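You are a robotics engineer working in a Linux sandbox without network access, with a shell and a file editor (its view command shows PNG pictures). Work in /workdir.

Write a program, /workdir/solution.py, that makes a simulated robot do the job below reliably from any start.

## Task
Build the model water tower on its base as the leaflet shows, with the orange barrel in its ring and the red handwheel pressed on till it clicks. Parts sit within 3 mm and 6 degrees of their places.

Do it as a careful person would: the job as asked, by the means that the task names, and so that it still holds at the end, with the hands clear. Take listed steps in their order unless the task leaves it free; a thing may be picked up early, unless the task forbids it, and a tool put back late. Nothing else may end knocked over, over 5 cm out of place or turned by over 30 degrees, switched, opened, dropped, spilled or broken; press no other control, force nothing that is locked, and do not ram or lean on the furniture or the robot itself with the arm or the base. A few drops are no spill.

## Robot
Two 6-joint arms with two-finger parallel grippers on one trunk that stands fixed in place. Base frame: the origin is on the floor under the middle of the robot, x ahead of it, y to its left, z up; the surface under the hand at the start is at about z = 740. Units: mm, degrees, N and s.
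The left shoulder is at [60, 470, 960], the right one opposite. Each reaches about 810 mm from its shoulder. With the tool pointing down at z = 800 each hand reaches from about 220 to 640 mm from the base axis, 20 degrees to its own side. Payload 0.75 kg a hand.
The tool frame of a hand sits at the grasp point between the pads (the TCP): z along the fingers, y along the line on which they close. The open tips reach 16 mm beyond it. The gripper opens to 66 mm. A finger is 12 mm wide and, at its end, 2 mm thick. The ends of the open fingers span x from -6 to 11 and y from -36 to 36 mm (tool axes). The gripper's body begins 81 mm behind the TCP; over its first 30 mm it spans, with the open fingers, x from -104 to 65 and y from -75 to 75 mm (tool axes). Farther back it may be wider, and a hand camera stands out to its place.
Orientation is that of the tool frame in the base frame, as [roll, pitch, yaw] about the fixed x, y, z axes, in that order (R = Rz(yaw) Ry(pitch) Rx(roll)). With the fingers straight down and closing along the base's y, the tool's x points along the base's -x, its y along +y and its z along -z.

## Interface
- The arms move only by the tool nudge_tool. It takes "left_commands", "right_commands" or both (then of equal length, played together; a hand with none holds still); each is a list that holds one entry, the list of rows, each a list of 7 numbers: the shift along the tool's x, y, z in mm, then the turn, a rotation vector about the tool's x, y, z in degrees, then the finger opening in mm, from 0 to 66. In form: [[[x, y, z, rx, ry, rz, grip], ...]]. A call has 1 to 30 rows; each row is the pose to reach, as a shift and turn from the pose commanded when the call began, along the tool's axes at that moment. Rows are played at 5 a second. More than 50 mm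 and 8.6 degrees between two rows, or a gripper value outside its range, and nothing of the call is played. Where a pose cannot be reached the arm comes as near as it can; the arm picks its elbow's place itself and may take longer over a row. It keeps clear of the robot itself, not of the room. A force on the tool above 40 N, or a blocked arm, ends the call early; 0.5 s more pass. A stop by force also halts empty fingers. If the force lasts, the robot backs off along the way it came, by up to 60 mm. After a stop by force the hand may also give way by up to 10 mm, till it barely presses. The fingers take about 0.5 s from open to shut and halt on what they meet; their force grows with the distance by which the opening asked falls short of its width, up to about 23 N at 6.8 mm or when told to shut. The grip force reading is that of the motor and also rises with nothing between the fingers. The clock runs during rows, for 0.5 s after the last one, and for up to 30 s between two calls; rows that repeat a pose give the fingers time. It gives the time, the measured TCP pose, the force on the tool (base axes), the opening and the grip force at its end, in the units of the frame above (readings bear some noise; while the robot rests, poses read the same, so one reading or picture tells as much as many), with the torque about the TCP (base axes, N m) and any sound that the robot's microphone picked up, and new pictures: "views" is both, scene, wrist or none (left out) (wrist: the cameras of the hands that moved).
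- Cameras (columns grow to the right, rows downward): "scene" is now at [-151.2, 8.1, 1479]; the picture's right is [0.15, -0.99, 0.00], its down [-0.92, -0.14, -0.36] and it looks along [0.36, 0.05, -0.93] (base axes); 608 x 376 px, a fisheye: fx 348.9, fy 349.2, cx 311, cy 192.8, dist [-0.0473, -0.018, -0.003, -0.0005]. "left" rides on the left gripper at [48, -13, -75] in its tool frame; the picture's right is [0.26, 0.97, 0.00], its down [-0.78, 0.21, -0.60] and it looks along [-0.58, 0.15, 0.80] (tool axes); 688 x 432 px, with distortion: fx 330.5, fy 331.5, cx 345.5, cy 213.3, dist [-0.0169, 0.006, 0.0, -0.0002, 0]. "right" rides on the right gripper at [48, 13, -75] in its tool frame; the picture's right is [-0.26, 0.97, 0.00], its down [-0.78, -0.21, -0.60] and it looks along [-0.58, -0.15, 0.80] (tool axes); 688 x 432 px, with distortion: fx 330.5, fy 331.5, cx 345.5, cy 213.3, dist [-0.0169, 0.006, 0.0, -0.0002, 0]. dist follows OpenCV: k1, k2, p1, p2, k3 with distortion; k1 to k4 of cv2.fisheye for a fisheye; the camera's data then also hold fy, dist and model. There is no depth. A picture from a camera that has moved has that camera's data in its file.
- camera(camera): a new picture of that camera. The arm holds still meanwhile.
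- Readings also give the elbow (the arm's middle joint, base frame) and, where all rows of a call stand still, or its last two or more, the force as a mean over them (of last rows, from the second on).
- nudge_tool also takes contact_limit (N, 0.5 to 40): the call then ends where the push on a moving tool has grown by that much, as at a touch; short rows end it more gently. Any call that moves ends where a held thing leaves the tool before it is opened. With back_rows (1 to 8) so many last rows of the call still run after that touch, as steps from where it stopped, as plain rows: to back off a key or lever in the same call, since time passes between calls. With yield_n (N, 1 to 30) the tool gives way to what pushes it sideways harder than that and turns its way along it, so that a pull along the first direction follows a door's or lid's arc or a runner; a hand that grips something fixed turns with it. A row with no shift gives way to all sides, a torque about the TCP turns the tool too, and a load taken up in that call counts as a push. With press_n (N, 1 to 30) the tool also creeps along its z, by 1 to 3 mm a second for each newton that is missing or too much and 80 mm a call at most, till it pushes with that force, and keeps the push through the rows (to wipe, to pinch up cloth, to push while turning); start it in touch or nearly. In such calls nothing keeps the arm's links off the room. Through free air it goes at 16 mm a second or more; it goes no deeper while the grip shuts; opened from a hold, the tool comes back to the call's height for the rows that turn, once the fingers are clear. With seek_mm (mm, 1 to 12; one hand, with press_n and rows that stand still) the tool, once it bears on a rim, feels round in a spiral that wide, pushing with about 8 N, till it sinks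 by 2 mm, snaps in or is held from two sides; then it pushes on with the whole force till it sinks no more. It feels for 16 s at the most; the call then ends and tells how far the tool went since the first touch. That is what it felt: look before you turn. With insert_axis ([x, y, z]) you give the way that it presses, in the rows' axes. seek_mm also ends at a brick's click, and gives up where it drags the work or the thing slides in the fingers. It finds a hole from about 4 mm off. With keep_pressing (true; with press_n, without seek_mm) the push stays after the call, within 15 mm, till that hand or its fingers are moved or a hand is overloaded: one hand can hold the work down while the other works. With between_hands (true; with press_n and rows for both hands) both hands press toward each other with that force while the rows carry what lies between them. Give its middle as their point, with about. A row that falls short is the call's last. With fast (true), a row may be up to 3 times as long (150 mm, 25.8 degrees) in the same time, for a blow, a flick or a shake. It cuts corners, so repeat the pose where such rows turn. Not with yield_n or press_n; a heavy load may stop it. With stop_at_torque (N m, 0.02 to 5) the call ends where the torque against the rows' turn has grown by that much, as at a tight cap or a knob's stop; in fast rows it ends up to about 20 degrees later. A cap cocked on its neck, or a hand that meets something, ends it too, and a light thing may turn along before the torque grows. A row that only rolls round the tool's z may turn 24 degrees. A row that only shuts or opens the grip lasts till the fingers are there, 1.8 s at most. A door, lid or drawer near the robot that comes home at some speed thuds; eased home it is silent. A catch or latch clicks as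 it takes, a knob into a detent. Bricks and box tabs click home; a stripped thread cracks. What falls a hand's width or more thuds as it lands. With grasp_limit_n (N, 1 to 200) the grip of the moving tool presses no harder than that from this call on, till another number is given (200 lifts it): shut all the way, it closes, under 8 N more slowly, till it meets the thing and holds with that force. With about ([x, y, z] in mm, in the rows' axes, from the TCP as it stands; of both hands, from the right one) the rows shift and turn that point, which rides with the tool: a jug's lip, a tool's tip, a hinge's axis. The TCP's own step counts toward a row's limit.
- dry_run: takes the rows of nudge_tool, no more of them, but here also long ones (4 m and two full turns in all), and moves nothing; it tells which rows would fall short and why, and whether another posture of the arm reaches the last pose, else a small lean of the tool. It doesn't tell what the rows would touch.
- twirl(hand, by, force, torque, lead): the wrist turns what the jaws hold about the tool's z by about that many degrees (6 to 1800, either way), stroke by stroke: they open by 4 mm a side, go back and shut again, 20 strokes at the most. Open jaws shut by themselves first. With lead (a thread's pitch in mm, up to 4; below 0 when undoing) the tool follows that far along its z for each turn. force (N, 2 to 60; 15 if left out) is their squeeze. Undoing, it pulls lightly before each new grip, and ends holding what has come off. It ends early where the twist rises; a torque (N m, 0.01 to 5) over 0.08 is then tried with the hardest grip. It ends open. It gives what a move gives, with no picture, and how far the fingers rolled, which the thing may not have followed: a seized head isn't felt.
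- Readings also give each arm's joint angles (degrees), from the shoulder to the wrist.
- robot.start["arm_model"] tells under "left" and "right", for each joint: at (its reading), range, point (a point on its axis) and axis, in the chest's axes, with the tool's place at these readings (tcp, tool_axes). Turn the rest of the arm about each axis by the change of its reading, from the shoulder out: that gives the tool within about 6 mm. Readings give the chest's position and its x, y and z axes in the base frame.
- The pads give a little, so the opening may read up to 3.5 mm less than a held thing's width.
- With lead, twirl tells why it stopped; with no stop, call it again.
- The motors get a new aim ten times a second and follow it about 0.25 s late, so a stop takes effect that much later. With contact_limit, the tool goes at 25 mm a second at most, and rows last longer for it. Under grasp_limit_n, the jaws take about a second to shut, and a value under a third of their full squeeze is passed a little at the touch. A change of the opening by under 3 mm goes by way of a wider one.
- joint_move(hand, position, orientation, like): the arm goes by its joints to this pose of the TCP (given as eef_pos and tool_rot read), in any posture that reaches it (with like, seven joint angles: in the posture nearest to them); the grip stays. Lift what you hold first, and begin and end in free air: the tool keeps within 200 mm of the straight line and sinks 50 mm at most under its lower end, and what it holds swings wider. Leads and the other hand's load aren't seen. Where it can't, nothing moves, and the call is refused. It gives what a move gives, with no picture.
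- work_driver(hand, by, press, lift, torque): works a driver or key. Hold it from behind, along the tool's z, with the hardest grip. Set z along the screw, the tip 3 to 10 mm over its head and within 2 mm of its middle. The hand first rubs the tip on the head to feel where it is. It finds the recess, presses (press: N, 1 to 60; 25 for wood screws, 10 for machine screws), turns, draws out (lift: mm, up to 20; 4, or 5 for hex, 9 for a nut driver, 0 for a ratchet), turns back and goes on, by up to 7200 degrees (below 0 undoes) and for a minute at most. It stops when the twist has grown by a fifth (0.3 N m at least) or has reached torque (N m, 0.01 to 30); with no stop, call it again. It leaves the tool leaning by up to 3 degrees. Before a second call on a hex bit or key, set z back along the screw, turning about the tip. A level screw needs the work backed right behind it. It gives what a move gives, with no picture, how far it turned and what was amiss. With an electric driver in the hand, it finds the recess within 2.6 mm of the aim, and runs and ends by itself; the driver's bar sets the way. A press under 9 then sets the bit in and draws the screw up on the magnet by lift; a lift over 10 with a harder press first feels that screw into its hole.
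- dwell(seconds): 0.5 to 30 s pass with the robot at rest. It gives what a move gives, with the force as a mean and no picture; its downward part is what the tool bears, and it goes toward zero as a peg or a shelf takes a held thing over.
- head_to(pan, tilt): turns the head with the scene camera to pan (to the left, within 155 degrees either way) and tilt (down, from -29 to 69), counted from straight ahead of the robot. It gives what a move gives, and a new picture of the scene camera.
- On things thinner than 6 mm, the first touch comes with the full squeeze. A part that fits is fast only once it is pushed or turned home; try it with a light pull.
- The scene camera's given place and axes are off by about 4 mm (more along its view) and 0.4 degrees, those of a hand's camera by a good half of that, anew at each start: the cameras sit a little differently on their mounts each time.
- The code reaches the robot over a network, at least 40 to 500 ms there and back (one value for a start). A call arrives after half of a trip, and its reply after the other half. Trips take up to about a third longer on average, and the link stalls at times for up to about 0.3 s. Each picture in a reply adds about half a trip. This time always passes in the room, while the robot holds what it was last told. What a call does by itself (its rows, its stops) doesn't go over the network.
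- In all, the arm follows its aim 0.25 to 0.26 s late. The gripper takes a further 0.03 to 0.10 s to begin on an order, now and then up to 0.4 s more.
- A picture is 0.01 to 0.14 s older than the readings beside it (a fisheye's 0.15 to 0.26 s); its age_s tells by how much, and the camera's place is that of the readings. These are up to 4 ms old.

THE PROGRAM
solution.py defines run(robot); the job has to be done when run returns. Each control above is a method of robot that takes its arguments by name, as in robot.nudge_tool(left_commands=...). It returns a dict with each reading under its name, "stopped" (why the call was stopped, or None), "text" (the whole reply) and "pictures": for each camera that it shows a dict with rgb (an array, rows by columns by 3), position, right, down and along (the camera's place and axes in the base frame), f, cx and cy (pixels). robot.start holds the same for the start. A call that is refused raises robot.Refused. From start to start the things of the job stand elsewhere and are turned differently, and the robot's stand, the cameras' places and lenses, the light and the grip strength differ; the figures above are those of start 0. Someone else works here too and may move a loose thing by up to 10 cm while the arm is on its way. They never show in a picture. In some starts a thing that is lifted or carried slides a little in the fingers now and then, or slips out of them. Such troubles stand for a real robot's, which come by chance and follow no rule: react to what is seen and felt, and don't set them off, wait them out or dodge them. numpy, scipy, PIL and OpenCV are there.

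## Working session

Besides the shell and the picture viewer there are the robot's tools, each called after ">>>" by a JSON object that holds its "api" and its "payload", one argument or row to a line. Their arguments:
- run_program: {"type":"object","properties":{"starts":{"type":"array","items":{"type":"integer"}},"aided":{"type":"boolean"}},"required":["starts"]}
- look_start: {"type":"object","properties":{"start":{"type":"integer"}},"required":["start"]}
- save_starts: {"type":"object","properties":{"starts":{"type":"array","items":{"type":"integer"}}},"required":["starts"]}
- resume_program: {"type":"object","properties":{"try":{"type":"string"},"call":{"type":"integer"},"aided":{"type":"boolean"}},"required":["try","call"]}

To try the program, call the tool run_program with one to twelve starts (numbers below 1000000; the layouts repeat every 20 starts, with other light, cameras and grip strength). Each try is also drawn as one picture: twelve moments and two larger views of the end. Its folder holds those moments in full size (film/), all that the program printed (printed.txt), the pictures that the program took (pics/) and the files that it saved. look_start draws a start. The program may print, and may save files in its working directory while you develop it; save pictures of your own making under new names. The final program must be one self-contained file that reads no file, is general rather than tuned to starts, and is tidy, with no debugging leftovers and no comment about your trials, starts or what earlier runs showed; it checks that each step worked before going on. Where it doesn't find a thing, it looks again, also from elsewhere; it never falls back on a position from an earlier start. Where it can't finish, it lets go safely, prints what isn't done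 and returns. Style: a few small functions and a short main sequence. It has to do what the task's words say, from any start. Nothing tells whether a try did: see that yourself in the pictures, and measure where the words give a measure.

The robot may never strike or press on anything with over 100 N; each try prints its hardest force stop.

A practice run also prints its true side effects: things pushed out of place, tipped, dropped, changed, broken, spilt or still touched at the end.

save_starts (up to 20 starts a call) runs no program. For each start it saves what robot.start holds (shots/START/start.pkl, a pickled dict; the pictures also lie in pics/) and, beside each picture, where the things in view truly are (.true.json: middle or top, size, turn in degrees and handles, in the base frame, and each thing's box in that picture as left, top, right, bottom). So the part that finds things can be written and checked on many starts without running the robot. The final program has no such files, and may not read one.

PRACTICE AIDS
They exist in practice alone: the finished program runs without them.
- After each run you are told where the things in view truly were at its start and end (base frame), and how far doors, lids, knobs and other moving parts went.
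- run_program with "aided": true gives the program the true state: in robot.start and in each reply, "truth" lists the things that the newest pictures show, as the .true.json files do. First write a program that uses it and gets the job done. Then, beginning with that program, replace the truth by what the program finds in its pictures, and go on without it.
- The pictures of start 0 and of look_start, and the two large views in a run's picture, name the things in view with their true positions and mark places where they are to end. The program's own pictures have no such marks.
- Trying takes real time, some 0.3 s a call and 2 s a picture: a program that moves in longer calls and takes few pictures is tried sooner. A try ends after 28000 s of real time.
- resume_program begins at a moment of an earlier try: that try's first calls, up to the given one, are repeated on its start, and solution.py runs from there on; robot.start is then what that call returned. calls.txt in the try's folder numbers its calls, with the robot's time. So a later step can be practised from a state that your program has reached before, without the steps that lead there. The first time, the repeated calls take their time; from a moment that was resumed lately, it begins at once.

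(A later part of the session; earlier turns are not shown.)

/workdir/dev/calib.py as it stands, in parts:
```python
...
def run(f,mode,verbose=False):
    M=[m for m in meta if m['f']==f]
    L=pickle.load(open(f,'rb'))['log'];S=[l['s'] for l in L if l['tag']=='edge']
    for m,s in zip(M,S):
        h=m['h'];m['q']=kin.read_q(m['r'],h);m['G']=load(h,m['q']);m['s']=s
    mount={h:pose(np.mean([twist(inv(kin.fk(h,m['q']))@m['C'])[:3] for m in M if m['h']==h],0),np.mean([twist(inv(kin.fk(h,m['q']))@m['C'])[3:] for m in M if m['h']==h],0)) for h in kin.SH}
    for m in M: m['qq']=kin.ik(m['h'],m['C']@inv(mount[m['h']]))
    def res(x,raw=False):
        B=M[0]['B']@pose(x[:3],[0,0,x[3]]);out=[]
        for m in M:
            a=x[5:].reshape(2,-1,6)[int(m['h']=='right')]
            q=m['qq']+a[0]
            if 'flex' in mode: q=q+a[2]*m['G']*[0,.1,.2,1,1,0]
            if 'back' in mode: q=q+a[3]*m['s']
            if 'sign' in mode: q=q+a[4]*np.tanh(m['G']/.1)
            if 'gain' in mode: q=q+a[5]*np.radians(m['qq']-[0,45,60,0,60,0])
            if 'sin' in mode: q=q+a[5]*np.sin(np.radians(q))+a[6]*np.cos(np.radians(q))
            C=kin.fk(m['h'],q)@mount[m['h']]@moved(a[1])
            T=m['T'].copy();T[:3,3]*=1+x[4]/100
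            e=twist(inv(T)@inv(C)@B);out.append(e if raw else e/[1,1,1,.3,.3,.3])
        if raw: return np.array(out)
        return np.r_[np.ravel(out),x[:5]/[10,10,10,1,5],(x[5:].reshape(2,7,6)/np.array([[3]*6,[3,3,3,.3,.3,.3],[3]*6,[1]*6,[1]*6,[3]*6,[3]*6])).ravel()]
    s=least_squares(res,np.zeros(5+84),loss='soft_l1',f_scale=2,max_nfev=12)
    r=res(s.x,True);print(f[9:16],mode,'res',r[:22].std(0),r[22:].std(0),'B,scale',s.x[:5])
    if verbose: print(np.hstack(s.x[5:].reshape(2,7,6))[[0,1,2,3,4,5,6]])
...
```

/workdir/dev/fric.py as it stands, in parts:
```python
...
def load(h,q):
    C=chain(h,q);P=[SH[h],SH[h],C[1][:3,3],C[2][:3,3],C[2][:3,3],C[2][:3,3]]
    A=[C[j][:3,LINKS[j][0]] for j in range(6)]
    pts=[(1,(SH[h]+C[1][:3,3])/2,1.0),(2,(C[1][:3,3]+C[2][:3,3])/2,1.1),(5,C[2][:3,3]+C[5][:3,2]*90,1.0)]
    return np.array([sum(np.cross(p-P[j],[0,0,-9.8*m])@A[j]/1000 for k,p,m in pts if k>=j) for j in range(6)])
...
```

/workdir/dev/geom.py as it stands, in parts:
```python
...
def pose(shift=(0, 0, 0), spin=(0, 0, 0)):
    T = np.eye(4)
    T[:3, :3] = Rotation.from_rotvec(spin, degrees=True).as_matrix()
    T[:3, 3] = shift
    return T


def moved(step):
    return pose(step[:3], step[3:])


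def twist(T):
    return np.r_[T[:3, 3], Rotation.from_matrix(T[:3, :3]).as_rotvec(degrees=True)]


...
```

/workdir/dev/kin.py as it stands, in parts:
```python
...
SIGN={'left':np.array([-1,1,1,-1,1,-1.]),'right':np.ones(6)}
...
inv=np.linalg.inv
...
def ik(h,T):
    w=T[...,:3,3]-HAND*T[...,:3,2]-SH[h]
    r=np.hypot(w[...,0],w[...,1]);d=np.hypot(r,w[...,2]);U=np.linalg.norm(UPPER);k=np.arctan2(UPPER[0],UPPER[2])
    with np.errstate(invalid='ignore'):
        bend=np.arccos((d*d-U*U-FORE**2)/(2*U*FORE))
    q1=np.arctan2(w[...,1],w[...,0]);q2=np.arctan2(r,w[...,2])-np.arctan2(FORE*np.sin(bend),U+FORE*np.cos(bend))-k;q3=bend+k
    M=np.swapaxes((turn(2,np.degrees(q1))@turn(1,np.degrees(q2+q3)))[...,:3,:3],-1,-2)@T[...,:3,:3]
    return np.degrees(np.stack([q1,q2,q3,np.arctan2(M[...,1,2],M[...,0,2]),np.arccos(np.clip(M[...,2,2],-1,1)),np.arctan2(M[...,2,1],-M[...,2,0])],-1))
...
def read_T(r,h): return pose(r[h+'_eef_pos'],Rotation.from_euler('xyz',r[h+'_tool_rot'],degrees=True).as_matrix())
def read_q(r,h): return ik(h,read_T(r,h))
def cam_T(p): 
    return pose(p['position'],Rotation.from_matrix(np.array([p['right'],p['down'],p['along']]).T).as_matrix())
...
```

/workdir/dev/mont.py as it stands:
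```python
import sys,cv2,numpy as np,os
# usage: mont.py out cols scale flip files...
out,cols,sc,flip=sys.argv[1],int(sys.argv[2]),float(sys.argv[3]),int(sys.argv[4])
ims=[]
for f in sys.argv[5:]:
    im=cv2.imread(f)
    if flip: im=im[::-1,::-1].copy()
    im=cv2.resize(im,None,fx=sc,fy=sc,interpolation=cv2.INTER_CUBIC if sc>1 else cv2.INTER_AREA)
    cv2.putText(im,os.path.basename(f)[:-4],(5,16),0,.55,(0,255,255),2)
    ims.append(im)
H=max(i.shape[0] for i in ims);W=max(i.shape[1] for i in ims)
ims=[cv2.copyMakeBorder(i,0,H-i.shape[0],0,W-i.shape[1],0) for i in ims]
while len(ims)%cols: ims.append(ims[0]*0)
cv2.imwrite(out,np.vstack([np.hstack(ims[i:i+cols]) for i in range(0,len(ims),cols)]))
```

View /workdir/dev/v/a.png

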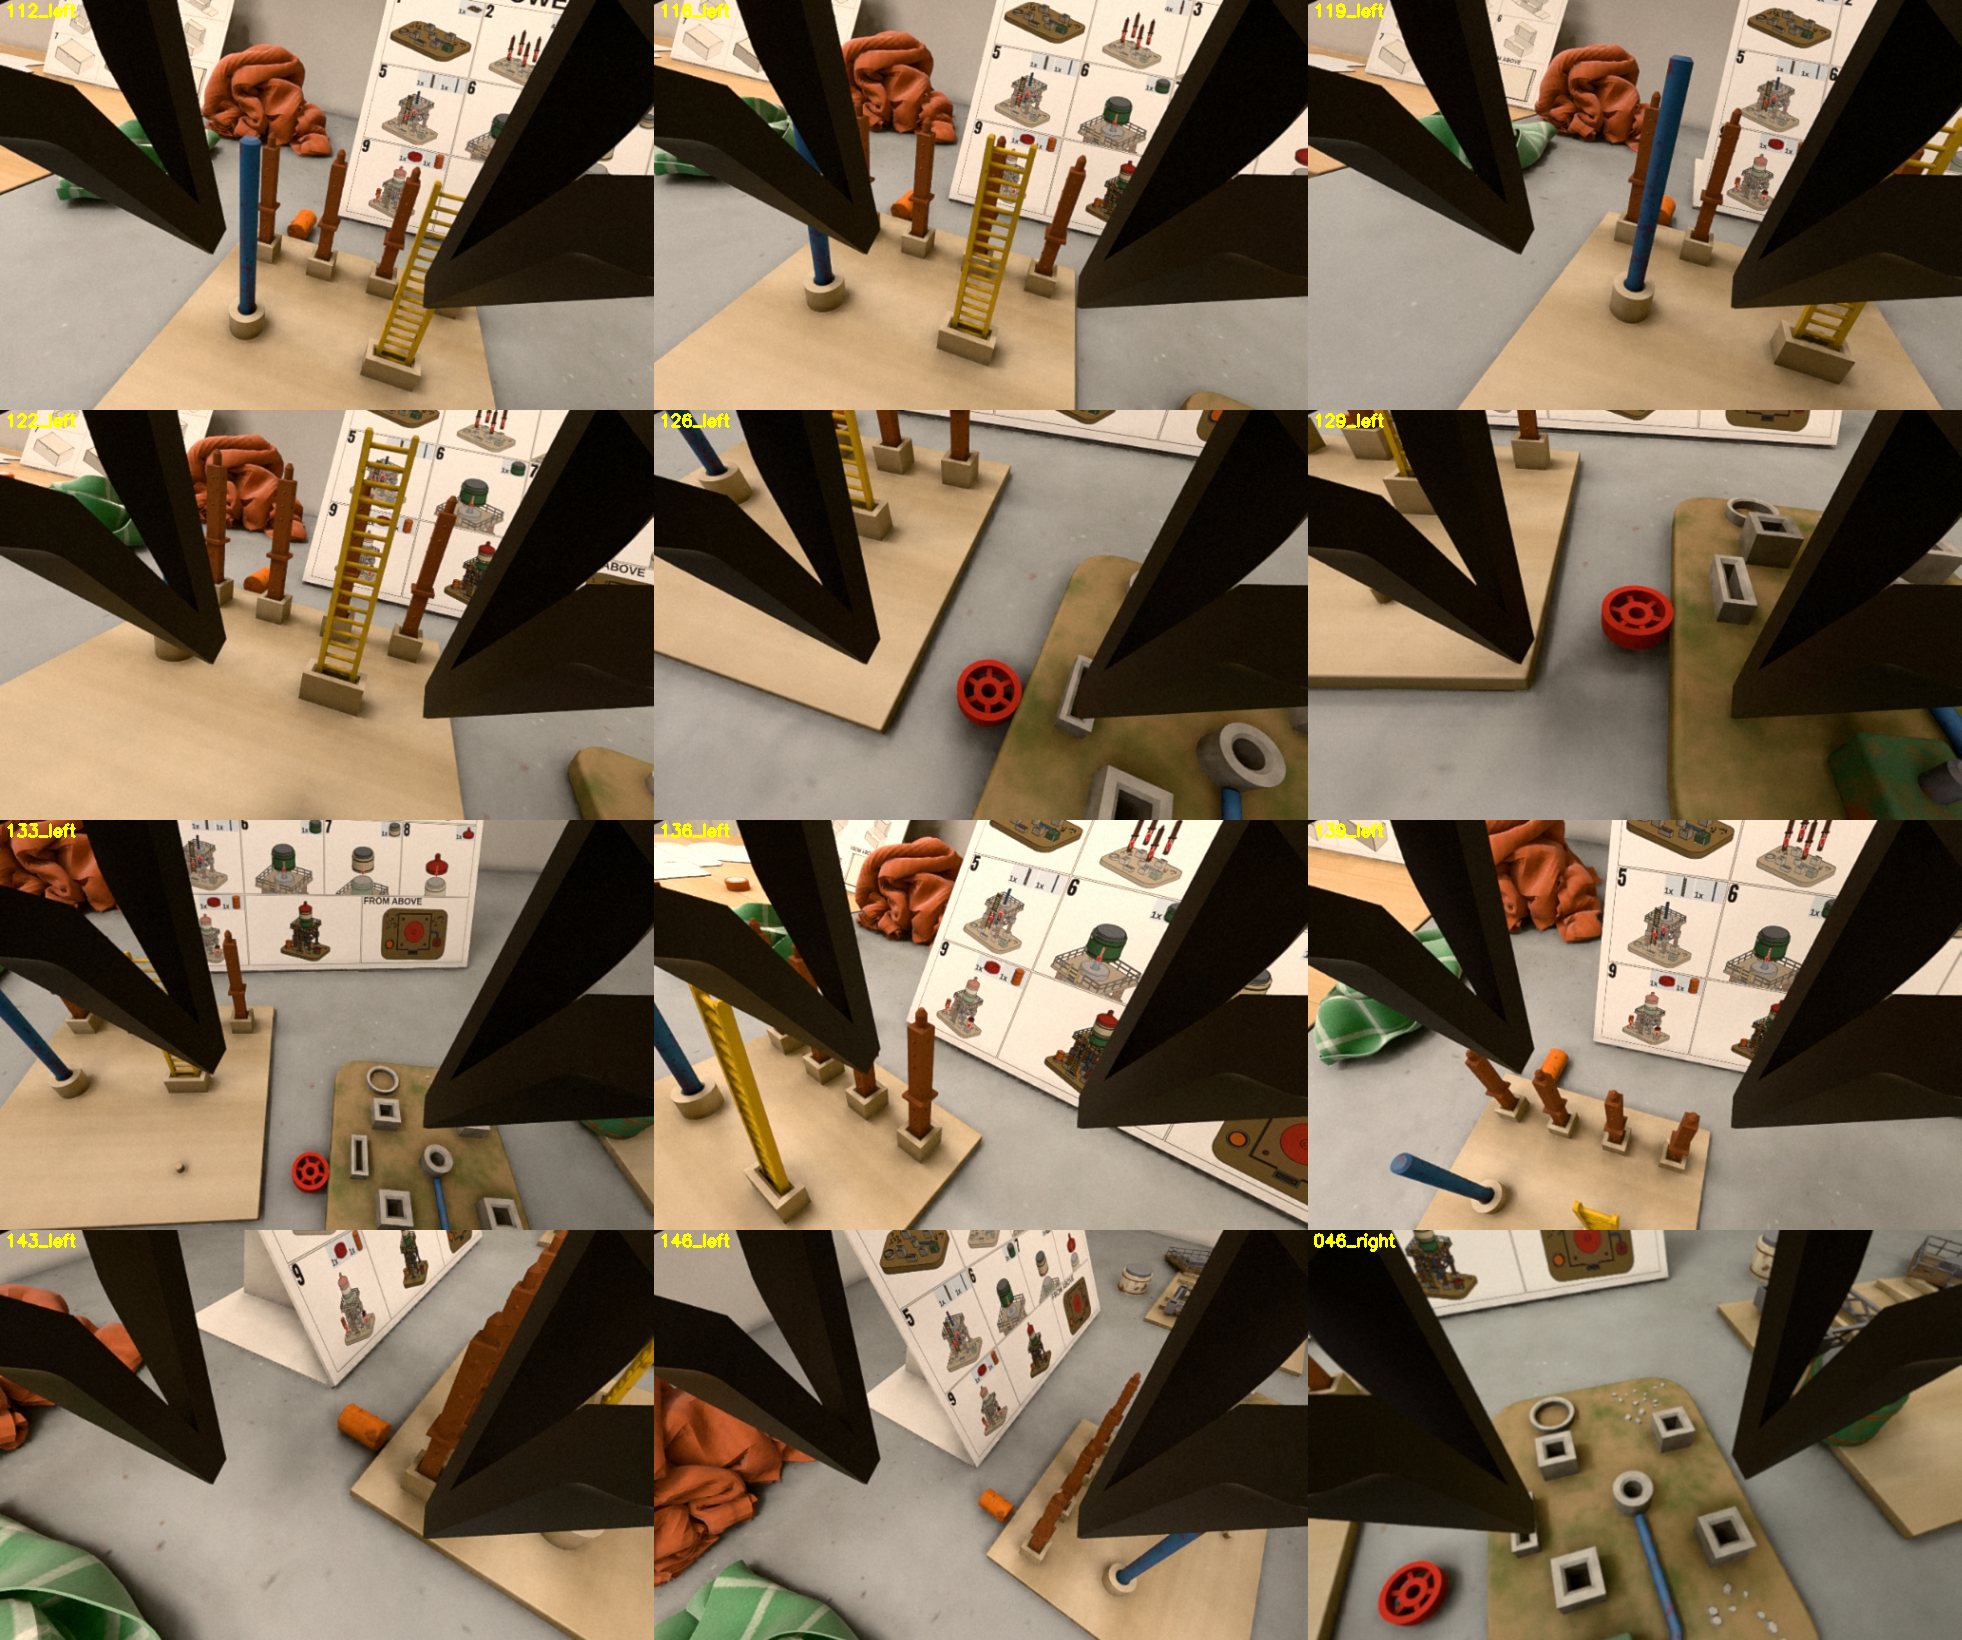

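```bash
cd /workdir; cat > dev/crop.py <<'E'
import sys,cv2,numpy as np
# crop.py height file:x0,y0,x1,y1 ...   (coordinates in the flipped picture)
H=int(sys.argv[1]);out=[]
for a in sys.argv[2:]:
    f,b=a.split(':');b=list(map(int,b.split(',')));im=cv2.imread(f)
    if 'scene' not in f and 'film' not in f: im=im[::-1,::-1]
    im=im[b[1]:b[3],b[0]:b[2]];im=(255*(im/255.)**.7).astype(np.uint8)
    out.append(cv2.resize(im,(int(im.shape[1]*H/im.shape[0]),H),interpolation=cv2.INTER_CUBIC))
cv2.imwrite('/workdir/dev/v/a.png',np.hstack(out))
E
P=runs/005_start13/pics; python dev/crop.py 640 $P/136_left.png:245,185,320,365 $P/122_left.png:305,10,455,325 $P/129_left.png:300,175,395,265 $P/143_left.png:345,170,425,245; cat runs/007_start0/solution.py | head -60
```

```text
import sys,pickle,time; sys.path.insert(0,'/workdir/dev')
from kin import *
def run(robot):
    log=[];qc={}
    st=robot.start
    tr={t['name']:t for t in st['truth']}
    base=np.array(tr['tower base']['centre'])
    MOUNT={h:inv(read_T(st,h))@cam_T(st['pictures'][h]) for h in SH}
    def jm(h,T):
        robot.joint_move(hand=h,position=T[:3,3].tolist(),orientation=Rotation.from_matrix(T[:3,:3]).as_euler('xyz',degrees=True).tolist())
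        qc[h]=ik(h,T)
    def play(h,qs,tag,views=None):
        while qs:
            part,qs=qs[:30],qs[30:]
            k={'views':views} if views and not qs else {}
            r=robot.nudge_tool(**{h+'_commands':[rows_for(h,qc[h],part,66)]},**k); qc[h]=part[-1]
        log.append(dict(tag=tag,h=h,qc=qc[h].copy(),r=r))
        if r['stopped']: print(r['stopped'])
        return r
    home={h:tool([330,SH[h][1]*.85,1060],0,10) for h in SH}
    for h in SH: jm(h,home[h])
    log.append(dict(tag='scene',r=robot.head_to(pan=0,tilt=52)))
    rs=np.random.RandomState(int(base[0]))
    for h in SH:
        n=0
        while n<22:
            az=np.degrees(np.arctan2(*(base-SH[h])[1::-1]))
            T=tool([0,0,0],az+rs.uniform(-50,50),rs.uniform(0,50),rs.choice([0,0,rs.uniform(-170,170)]))
            C=T@MOUNT[h]
            v=C[:3,:3]@[rs.uniform(-.1,.1),rs.uniform(-.35,-.1),1]
            if v[2]>-.5: continue
            T[:3,3]=base-v*rs.uniform(150,260)-C[:3,3]
            q=ik(h,T)
            if not np.all((q>LIM[:,0]+6)&(q<LIM[:,1]-6)) or q[4]<20 or q[2]<30 or abs(q[3])>100: continue
            s=rs.choice([-1,1],6)
            pre=q-s*[1.5,4,3,2,2,2]
            qs=steps(h,qc[h],pre)+steps(h,pre,q,15,3)+[q]*2
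            TT=fk(h,np.array(qs))
            pts=np.array([[0,0,16,1],[65,0,-70,1],[-104,0,-110,1],[0,75,-81,1],[0,-75,-81,1]])
            W=np.einsum('nij,kj->nki',TT,pts)
            if (W[...,2]<np.where(W[...,1]>50,925,860)).any() or (W[...,0]>tr['tower leg']['centre'][0]+60).any(): continue
            r=play(h,qs,'edge'); log[-1]['s']=s
            qq=read_q(r,h)
            play(h,[qq-[0,1.4,.4,0,0,0]],'relax','wrist')
            n+=1
        play(h,steps(h,qc[h],ik(h,home[h])),'home')
    pickle.dump(dict(start=st,log=log),open('log.pkl','wb'))
```

View /workdir/dev/v/a.png

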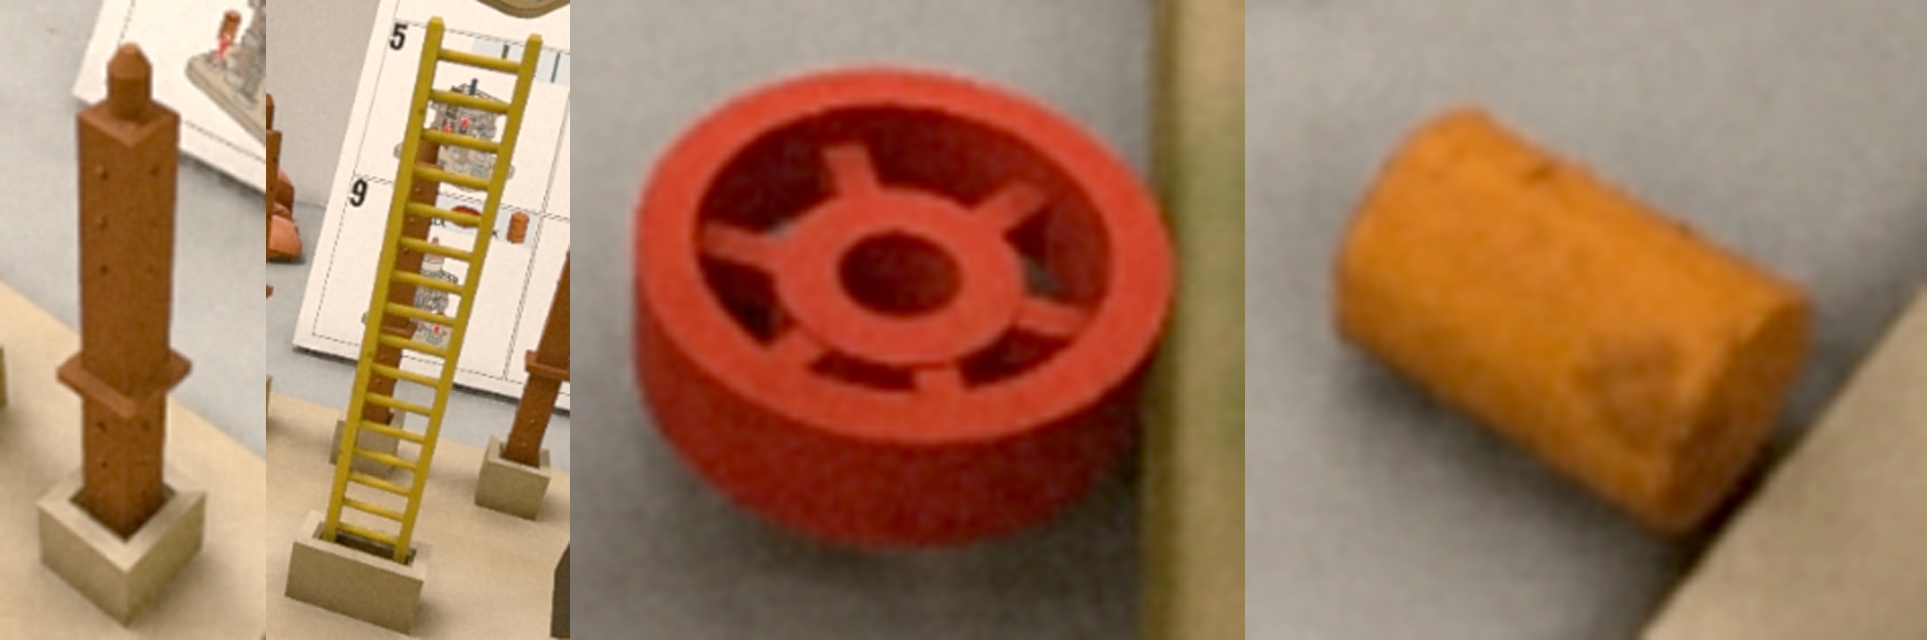

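```bash
cd /workdir; cat runs/006_start13/solution.py | head -50; ls runs/006_start13/pics/*.png runs/006_start4/pics/*.png | tr '\n' ' '; python - <<'E'
import cv2,numpy as np,glob
fs=sorted(glob.glob('runs/007_start0/pics/*_right.png'))
im=np.mean([cv2.imread(f) for f in fs],0)
im=(255*(np.clip(im/120,0,1))**.55).astype(np.uint8)
im=cv2.resize(im,None,fx=2,fy=2,interpolation=cv2.INTER_CUBIC)
for x in range(0,688,50): cv2.putText(im,str(x),(2*x,12),0,.4,(0,0,255),1); im[:6,2*x]=255,0,0
for y in range(0,432,50): cv2.putText(im,str(y),(0,2*y),0,.4,(0,0,255),1)
cv2.imwrite('dev/v/a.png',im)
E
```

```text
import sys,pickle,time; sys.path.insert(0,'/workdir/dev')
from kin0 import *
def run(robot):
    t0=time.time()
    log=[]
    cmd={}
    def rec(tag,h,r):
        log.append(dict(tag=tag,h=h,cmd=(cmd[h][0].copy(),cmd[h][1].copy()),**{k:v for k,v in r.items() if k not in('pictures','text','truth')}))
    def pose(h,p,lean,yaw,spin=0,pic=None):
        R=ori(yaw,lean,spin)
        try:
            r=robot.joint_move(hand=h,position=list(map(float,p)),orientation=rpy(R))
            cmd[h]=(np.array(p,float),R); rec('jm',h,r)
            if pic:
                rec('dw',h,robot.dwell(seconds=0.5))
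                robot.camera(camera=pic)
        except robot.Refused as e: print('refused',p,e)
    def path(h,ds,g=66,tag='n',**k):
        p,R=cmd[h]
        rows=[[*(R.T@np.array(d,float)),0,0,0,g] for d in ds]
        r=robot.nudge_tool(**{h+'_commands':[rows]},**k)
        cmd[h]=(p+ds[-1],R); rec(tag,h,r); return r
    if robot.start['left_eef_pos'][1]<300:
        pose('left',[330,190,1020],50,-90,0)
        for sp in (0,45,90,135,180,-90):
            pose('right',[330,-110,1000],0,90,sp,pic='left')
        pose('right',[330,-110,1000],0,90,0)
        path('right',[[0,0,0]],g=12); robot.camera(camera='left')
        pose('right',[330,-110,1000],0,90,90,pic='left')
        pose('right',[330,-60,1040],85,90,0,pic='left')
        path('right',[[0,0,0]],g=66); robot.camera(camera='left')
        pose('left',[330,400,1020],0,0,0)
        pose('right',[340,-25,900],10,45,0)
        path('right',[[0,0,-40],[0,0,-80]],g=40,views='wrist')
        path('right',[[0,0,-20],[0,0,-42]],g=40,views='wrist')
        r=path('right',[[0,0,0]],g=0,views='wrist'); print(r['right_gripper_width'],r['right_eef_pos'],r['right_contact_force'])
        r=path('right',[[0,0,10],[0,0,20],[0,0,30],[0,0,30],[0,0,30]],g=0,views='both'); print(r['right_gripper_width'],r['right_eef_pos'],r['right_contact_force'])
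        r=path('right',[[15*i,0,0] for i in range(1,7)],g=0,views='both')
        r=robot.nudge_tool(right_commands=[[[0,0,0,0,0,5*i,0] for i in range(1,9)]],views='both')
        r=robot.nudge_tool(right_commands=[[[0,0,5*i,0,0,0,0] for i in range(1,7)]],views='both')
        r=robot.nudge_tool(right_commands=[[[0,0,0,0,0,0,50]]])
        r=robot.nudge_tool(right_commands=[[[0,0,-30*i,0,0,0,50] for i in range(1,4)]],views='both')
    else:
        pose('right',[480,-20,900],35,45)
        rec('dw','right',robot.dwell(seconds=1))
        rec('dw','right',robot.dwell(seconds=2))
        for ax in np.eye(3):
            for s in (1,-1):
                for i in range(10): path('right',[ax*s*1.5],tag='step')
        for k in range(12):
runs/006_start13/pics/000_left.png runs/006_start13/pics/000_right.png runs/006_start13/pics/000_scene.png runs/006_start13/pics/005_left.png runs/006_start13/pics/008_left.png runs/006_start13/pics/012_left.png runs/006_start13/pics/015_left.png runs/006_start13/pics/019_left.png runs/006_start13/pics/023_left.png runs/006_start13/pics/026_left.png runs/006_start13/pics/030_left.png runs/006_start13/pics/034_left.png runs/006_start13/pics/036_left.png runs/006_start13/pics/040_right.png runs/006_start13/pics/041_right.png runs/006_start13/pics/042_right.png runs/006_start13/pics/043_right.png runs/006_start13/pics/043_scene.png runs/006_start13/pics/044_right.png runs/006_start13/pics/044_scene.png runs/006_start13/pics/045_right.png runs/006_start13/pics/045_scene.png runs/006_start13/pics/046_right.png runs/006_start13/pics/046_scene.png runs/006_start13/pics/048_right.png runs/006_start13/pics/048_scene.png runs/006_start4/pics/000_left.png runs/006_start4/pics/000_right.png runs/006_start4/pics/000_scene.png 
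```

View /workdir/dev/v/a.png

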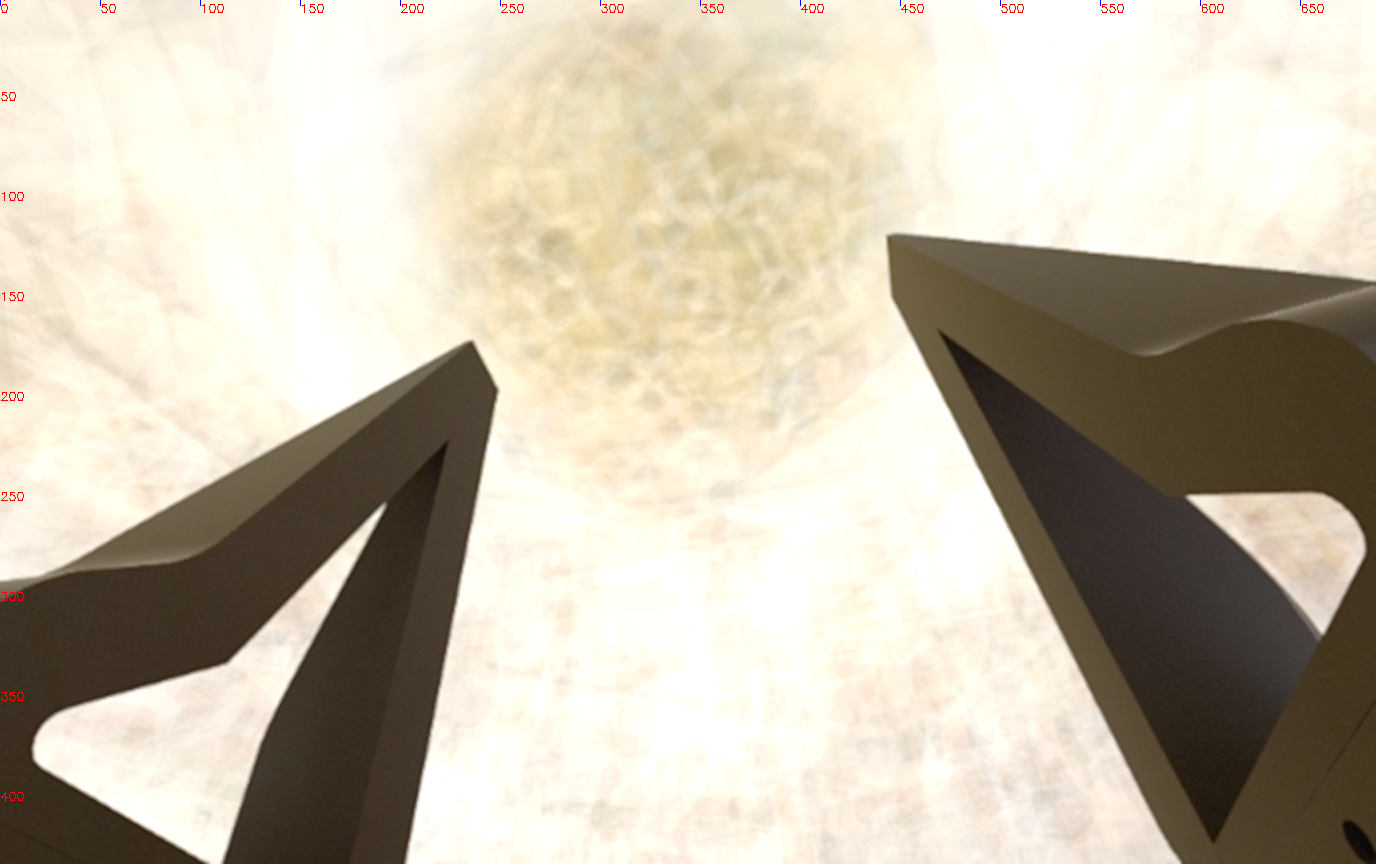

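```bash
cd /workdir; cat > /tmp/f.py <<'E'
import sys;sys.path.insert(0,'/workdir/dev')
from tools import *
L=pickle.load(open('runs/007_start0/log.pkl','rb'));st=L['start']
for h in ('left','right'):
    M=[inv(kin.read_T(l['r'],h))@kin.cam_T(l['r']['pictures'][h]) for l in L['log'] if l['tag']=='relax' and l['h']==h]
    print(h,np.mean([twist(m) for m in M],0),np.std([twist(m) for m in M],0), [l['r'][h+'_gripper_width'] for l in L['log'][1:4]])
M=pose(*np.mean([twist(m) for m in M],0).reshape(2,3))
p=st['pictures']['right'];K=np.array([[p['f'],0,p['cx']],[0,p['fy'],p['cy']],[0,0,1]])
def bp(px,y):
    u=cv2.undistortPoints(np.float32([[px]]),K,np.array(p['dist']))[0,0];d=M[:3,:3]@[*u,1];return M[:3,3]+d*(y-M[1,3])/d[1]
for n,a,b in [('tip+',(235.5,170.5),(443.5,117.5)),('tip-',(248.5,195),(445.5,147)),('edge-',(202.5,431),(589,431)),('apex',(223.5,219.5),(468.5,164.5)),('knee',(100,277),(572,178)),('hump',(35,286),(635,160)),('wk',(113,331),(585,247)),('far',(0,300),(687,180))]:
    print(n,bp(a,-33),bp(b,33))
for f in sorted(glob.glob('shots/*/pics/000_right.json'))[:20]:
    d=json.load(open(f));d2=json.load(open(f.replace('right','left')));d3=json.load(open(f.replace('right','scene')));print(d['f'],d['cx'],d2['f'],d2['cx'],d3['f'],end=' | ')
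E
python /tmp/f.py; P=runs/006_start13/pics; python dev/mont.py dev/v/a.png 3 .9 1 $P/005_left.png $P/012_left.png $P/019_left.png $P/023_left.png $P/030_left.png $P/036_left.png
```

```text
left [ 48.08 -12.53 -74.22 -31.12 -24.02  72.45] [0.3  0.29 0.19 0.04 0.04 0.03] [65.9, 65.9, 65.9]
right [ 47.81  12.78 -74.82 -25.66 -33.36 100.82] [0.3  0.35 0.1  0.05 0.06 0.03] [65.9, 65.9, 65.9]
tip+ [  7.95 -33.    14.95] [ 3.23 33.   26.81]
tip- [ -1.47 -33.    15.05] [-7.79 33.   27.99]
edge- [-15.2  -33.   -48.55] [-12.42  33.   -55.73]
apex [  3.65 -33.    -4.37] [ 0.45 33.    0.83]
knee [ 21.09 -33.   -40.48] [ 22.53  33.   -42.14]
hump [ 27.09 -33.   -47.31] [ 29.19  33.   -50.09]
wk [ 14.06 -33.   -45.24] [ 15.75  33.   -46.62]
far [ 28.79 -33.   -50.8 ] [ 30.18  33.   -54.95]
330.5 345.5 330.5 345.5 348.9 | 330.5 345.5 330.5 345.5 348.9 | 330.5 345.5 330.5 345.5 348.9 | 330.5 345.5 330.5 345.5 348.9 | 330.5 345.5 330.5 345.5 348.9 | 330.5 345.5 330.5 345.5 348.9 | 330.5 345.5 330.5 345.5 348.9 | 330.5 345.5 330.5 345.5 348.9 | 330.5 345.5 330.5 345.5 348.9 | 330.5 345.5 330.5 345.5 348.9 | 330.5 345.5 330.5 345.5 348.9 | 330.5 345.5 330.5 345.5 348.9 | 330.5 345.5 330.5 345.5 348.9 | 330.5 345.5 330.5 345.5 348.9 | 330.5 345.5 330.5 345.5 348.9 | 330.5 345.5 330.5 345.5 348.9 | 330.5 345.5 330.5 345.5 348.9 | 330.5 345.5 330.5 345.5 348.9 | 330.5 345.5 330.5 345.5 348.9 | 330.5 345.5 330.5 345.5 348.9 | 
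```

View /workdir/dev/v/a.png

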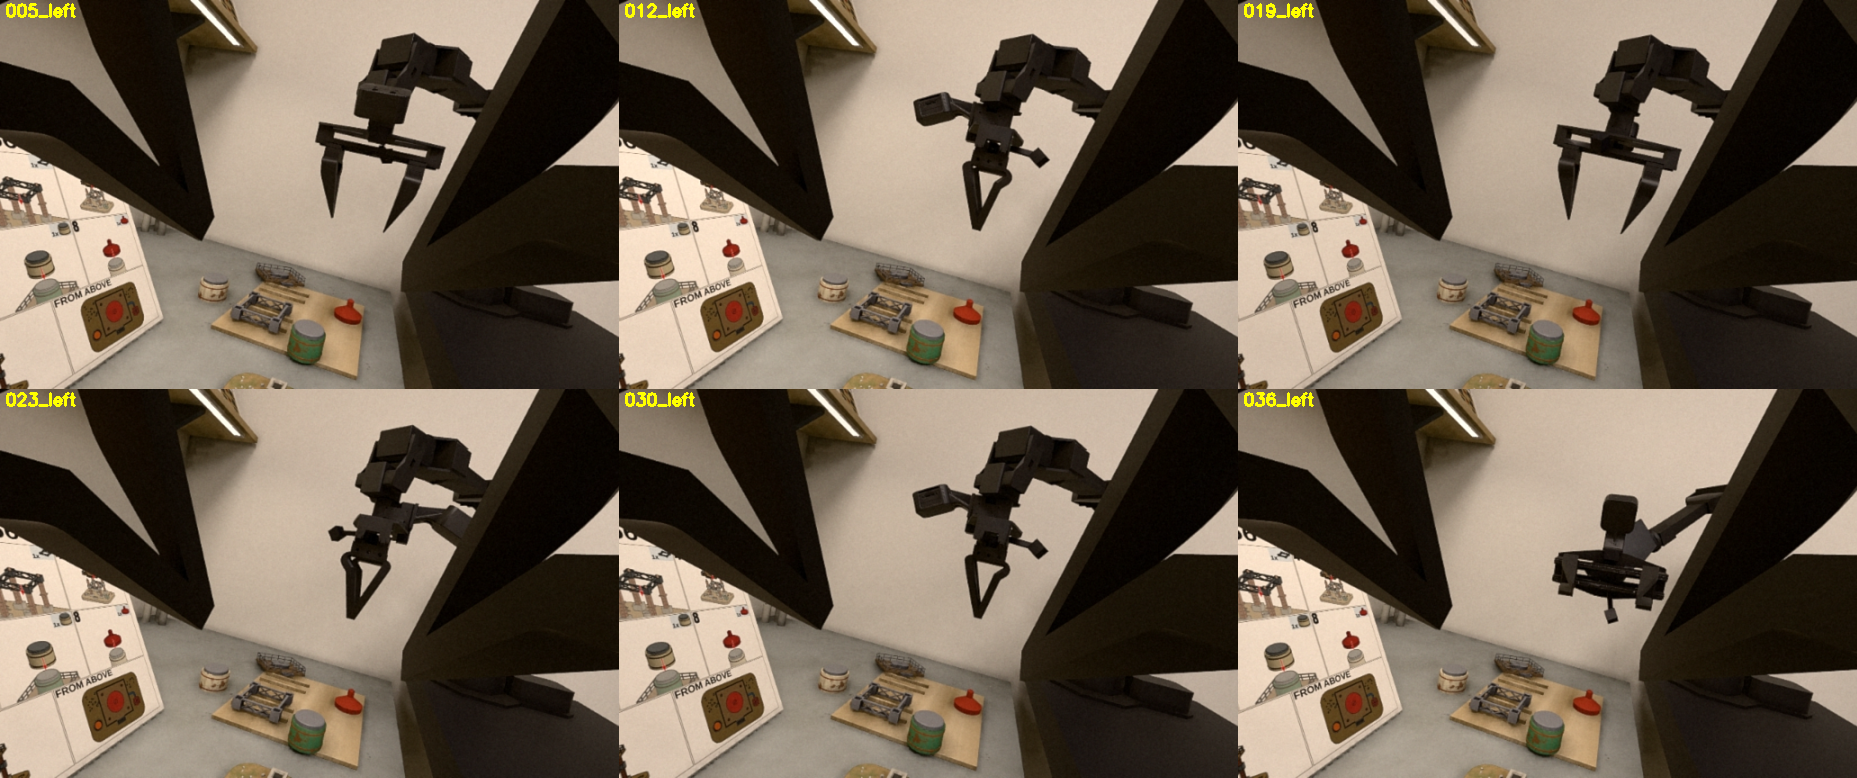

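```bash
cd /workdir; cat > /tmp/f.py <<'E'
import sys;sys.path.insert(0,'/workdir/dev')
from tools import *
for f in ('runs/007_start0/log.pkl','runs/007_start6/log.pkl','runs/007_start13/log.pkl'):
  L=pickle.load(open(f,'rb'));st=L['start']
  for h in ('left','right'):
    R=[l['r'] for l in L['log'] if l['tag']=='relax' and l['h']==h]
    M=[inv(kin.read_T(r,h))@kin.cam_T(r['pictures'][h]) for r in R]
    m=moved(np.mean([twist(m) for m in M],0))
    qe=np.array([kin.read_q(r,h) for r in R]);qc=np.array([kin.ik(h,kin.cam_T(r['pictures'][h])@inv(m)) for r in R]);qj=np.array([np.delete(r[h+'_joint angles'],2) for r in R])*kin.SIGN[h]
    lat=lambda q:np.abs(np.exp(2j*np.pi*q/(360/4096)).mean(0))
    print(h,twist(m),'\n e-c',(qe-qc).std(0)*10,'e-j',(qe-qj).std(0)*10,'c-j',(qc-qj).std(0)*10,'lat',lat(qe),lat(qc))
print(R[0]['pictures']['right']['position'],R[0]['pictures']['right']['right'],R[0]['right_eef_pos'],R[0]['text'])
E
python /tmp/f.py
```

```text
left [ 48.08 -12.53 -74.22 -31.12 -24.02  72.45] 
 e-c [0.25 0.63 1.14 0.35 0.78 0.44] e-j [0.29 0.35 0.75 0.55 0.73 0.46] c-j [0.33 0.67 0.95 0.54 0.63 0.48] lat [0.08 0.06 0.12 0.28 0.16 0.12] [0.18 0.22 0.17 0.14 0.11 0.14]
right [ 47.81  12.78 -74.82 -25.66 -33.36 100.82] 
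 e-c [0.28 0.45 0.89 0.86 0.7  0.95] e-j [0.36 0.39 0.6  0.87 0.75 1.  ] c-j [0.38 0.46 0.63 0.88 0.66 0.76] lat [0.08 0.06 0.18 0.06 0.1  0.16] [0.28 0.26 0.16 0.15 0.22 0.08]
left [ 47.43 -12.8  -73.75 -31.13 -23.92  72.37] 
 e-c [0.39 0.96 1.91 0.51 1.27 0.62] e-j [0.37 0.44 0.96 0.49 0.79 0.6 ] c-j [0.52 0.86 1.7  0.64 1.26 0.66] lat [0.16 0.22 0.16 0.22 0.24 0.3 ] [0.06 0.14 0.28 0.2  0.21 0.31]
right [ 47.5   12.39 -74.61 -25.71 -33.31 100.76] 
 e-c [0.36 0.72 1.25 0.67 1.08 0.79] e-j [0.34 0.5  0.82 0.56 0.74 0.59] c-j [0.54 0.61 0.86 0.89 0.83 1.02] lat [0.19 0.31 0.13 0.05 0.25 0.34] [0.27 0.11 0.26 0.13 0.21 0.37]
left [ 47.69 -12.71 -74.27 -31.2  -23.97  72.38] 
 e-c [0.34 0.45 0.72 0.71 0.68 0.73] e-j [0.34 0.36 0.54 0.72 0.56 0.62] c-j [0.43 0.49 0.61 0.5  0.74 0.52] lat [0.1  0.14 0.17 0.26 0.18 0.15] [0.11 0.26 0.25 0.3  0.3  0.13]
right [ 47.78  12.48 -74.84 -25.71 -33.38 100.72] 
 e-c [0.2  0.34 0.57 0.71 0.65 1.  ] e-j [0.36 0.43 0.61 0.95 0.73 0.94] c-j [0.37 0.37 0.55 1.15 0.57 1.19] lat [0.14 0.26 0.12 0.07 0.06 0.4 ] [0.1  0.15 0.37 0.3  0.15 0.14]
[ 347.3 -198.4  932.6] [-0.99  0.03  0.1 ] [344.2, -125.7, 880.0] time_s: 123.0
left_eef_pos: [330.6, 399.4, 1052.6]
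left_tool_rot: [179.9, 9.0, 179.8]
left_contact_force: [3.3, -1.4, 1.2]
left_torque: [-0.05, -0.07, 0.01]
left_gripper_width: 66.0
left_gripper_force: 0.1
left_joint angles: [16.5, -20.6, 0.0, 112.9, -2.7, 79.2, 16.6]
left_elbow: [12.0, 484.1, 1262.1]
right_eef_pos: [344.2, -125.7, 880.0]
right_tool_rot: [179.6, 21.1, -78.2]
right_contact_force: [0.8, 0.0, -0.6]
right_torque: [-0.06, 0.08, 0.06]
right_gripper_width: 66.0
right_gripper_force: 0.1
right_joint angles: [42.4, 18.6, 0.0, 103.4, 24.2, 49.8, -73.9]
right_elbow: [171.9, -367.0, 1225.0]
right joints allow a turn about the tool's z of: [250.0, -100.0]
chest position: [0.1, -0.0, 959.9]
chest axes: [[1.0, 0.0, 0.0], [0.0, 1.0, 0.0], [0.0, 0.0, 1.0]]
head pan, tilt: [0.0, 52.1]
```

```bash
cd /workdir; sed -e "s/m\['qq'\]=kin.ik(m\['h'\],m\['C'\]@inv(mount\[m\['h'\]\]))/m['qq']=m['q'] if 'eef' in mode else np.delete(m['r'][m['h']+'_joint angles'],2)*kin.SIGN[m['h']] if 'jnt' in mode else kin.ik(m['h'],m['C']@inv(mount[m['h']]))/" dev/calib.py | head -n -3 > dev/calib2.py; cat >> dev/calib2.py <<'E'
    for k in (0,3):
        for mode in ('flex','flex eef','flex jnt'): run(f[k],mode,mode=='flex eef')
E
time python dev/calib2.py | grep -v '^ \[ *0\.  *0\.  *0\.  *0\.  *0\.  *0\.  *0\. '
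```

```text
Traceback (most recent call last):
  File "/workdir/dev/calib2.py", line 32, in <module>
    for mode in ('flex','flex eef','flex jnt'): run(f[k],mode,mode=='flex eef')
                                                    ^
NameError: name 'f' is not defined

real	0m0.499s
user	0m0.616s
sys	0m0.048s
```

```bash
cd /workdir; sed -i "s/^    for k in (0,3):/    f=sorted({m['f'] for m in meta})\n    for k in (0,3):/" dev/calib2.py; time python dev/calib2.py | grep -v '^ \[ *-\?0\. *-\?0\. *-\?0\. *-\?0\. *-\?0\. *-\?0\. '
```

```text
start0/ flex res [0.19 0.23 0.19 0.12 0.09 0.05] [0.29 0.29 0.4  0.09 0.16 0.04] B,scale [-0.67 -1.44 -0.59 -0.13  2.5 ]
start0/ flex eef res [0.19 0.22 0.2  0.11 0.1  0.04] [0.32 0.31 0.41 0.09 0.15 0.06] B,scale [-1.33 -1.27 -0.68 -0.08  2.48]
[[ 0.34 -1.26  0.57 -1.44 -1.31 -1.36 -1.63 -0.88 -0.48  4.62  0.6   2.54]
 [-0.8  -0.46  0.2   0.03  0.2   0.14  1.07 -0.39 -2.8  -0.06  0.08  0.08]
 [-0.    0.42  0.7   0.16 -0.34  0.    0.    0.15  0.97 -0.04 -0.01  0.  ]
start0/ flex jnt res [0.28 0.31 0.33 0.12 0.09 0.07] [0.39 0.41 0.48 0.09 0.16 0.06] B,scale [-1.98 -1.7  -0.5  -0.06  2.44]
start13 flex res [0.16 0.2  0.28 0.09 0.09 0.03] [0.26 0.3  0.36 0.11 0.08 0.03] B,scale [-7.02  2.62 -3.6   0.24  3.23]
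start13 flex eef res [0.2  0.17 0.22 0.1  0.1  0.05] [0.26 0.33 0.35 0.1  0.08 0.04] B,scale [-7.49  2.54 -2.9   0.14  3.24]
[[ 0.53  0.14  0.44 -2.23 -2.59 -0.42 -0.05  0.27  0.31 -1.58 -0.99  1.85]
 [-1.74  1.83  0.61  0.    0.01  0.02  1.83 -0.34  2.27  0.16 -0.    0.  ]
 [-0.   -0.07 -0.58 -0.18 -0.15  0.   -0.   -0.   -0.43 -0.08 -0.2   0.  ]
start13 flex jnt res [0.3  0.3  0.44 0.09 0.1  0.05] [0.36 0.38 0.49 0.12 0.08 0.04] B,scale [-7.43  2.2  -3.07  0.15  3.06]
real	0m32.723s
user	0m39.434s
sys	0m0.117s
```

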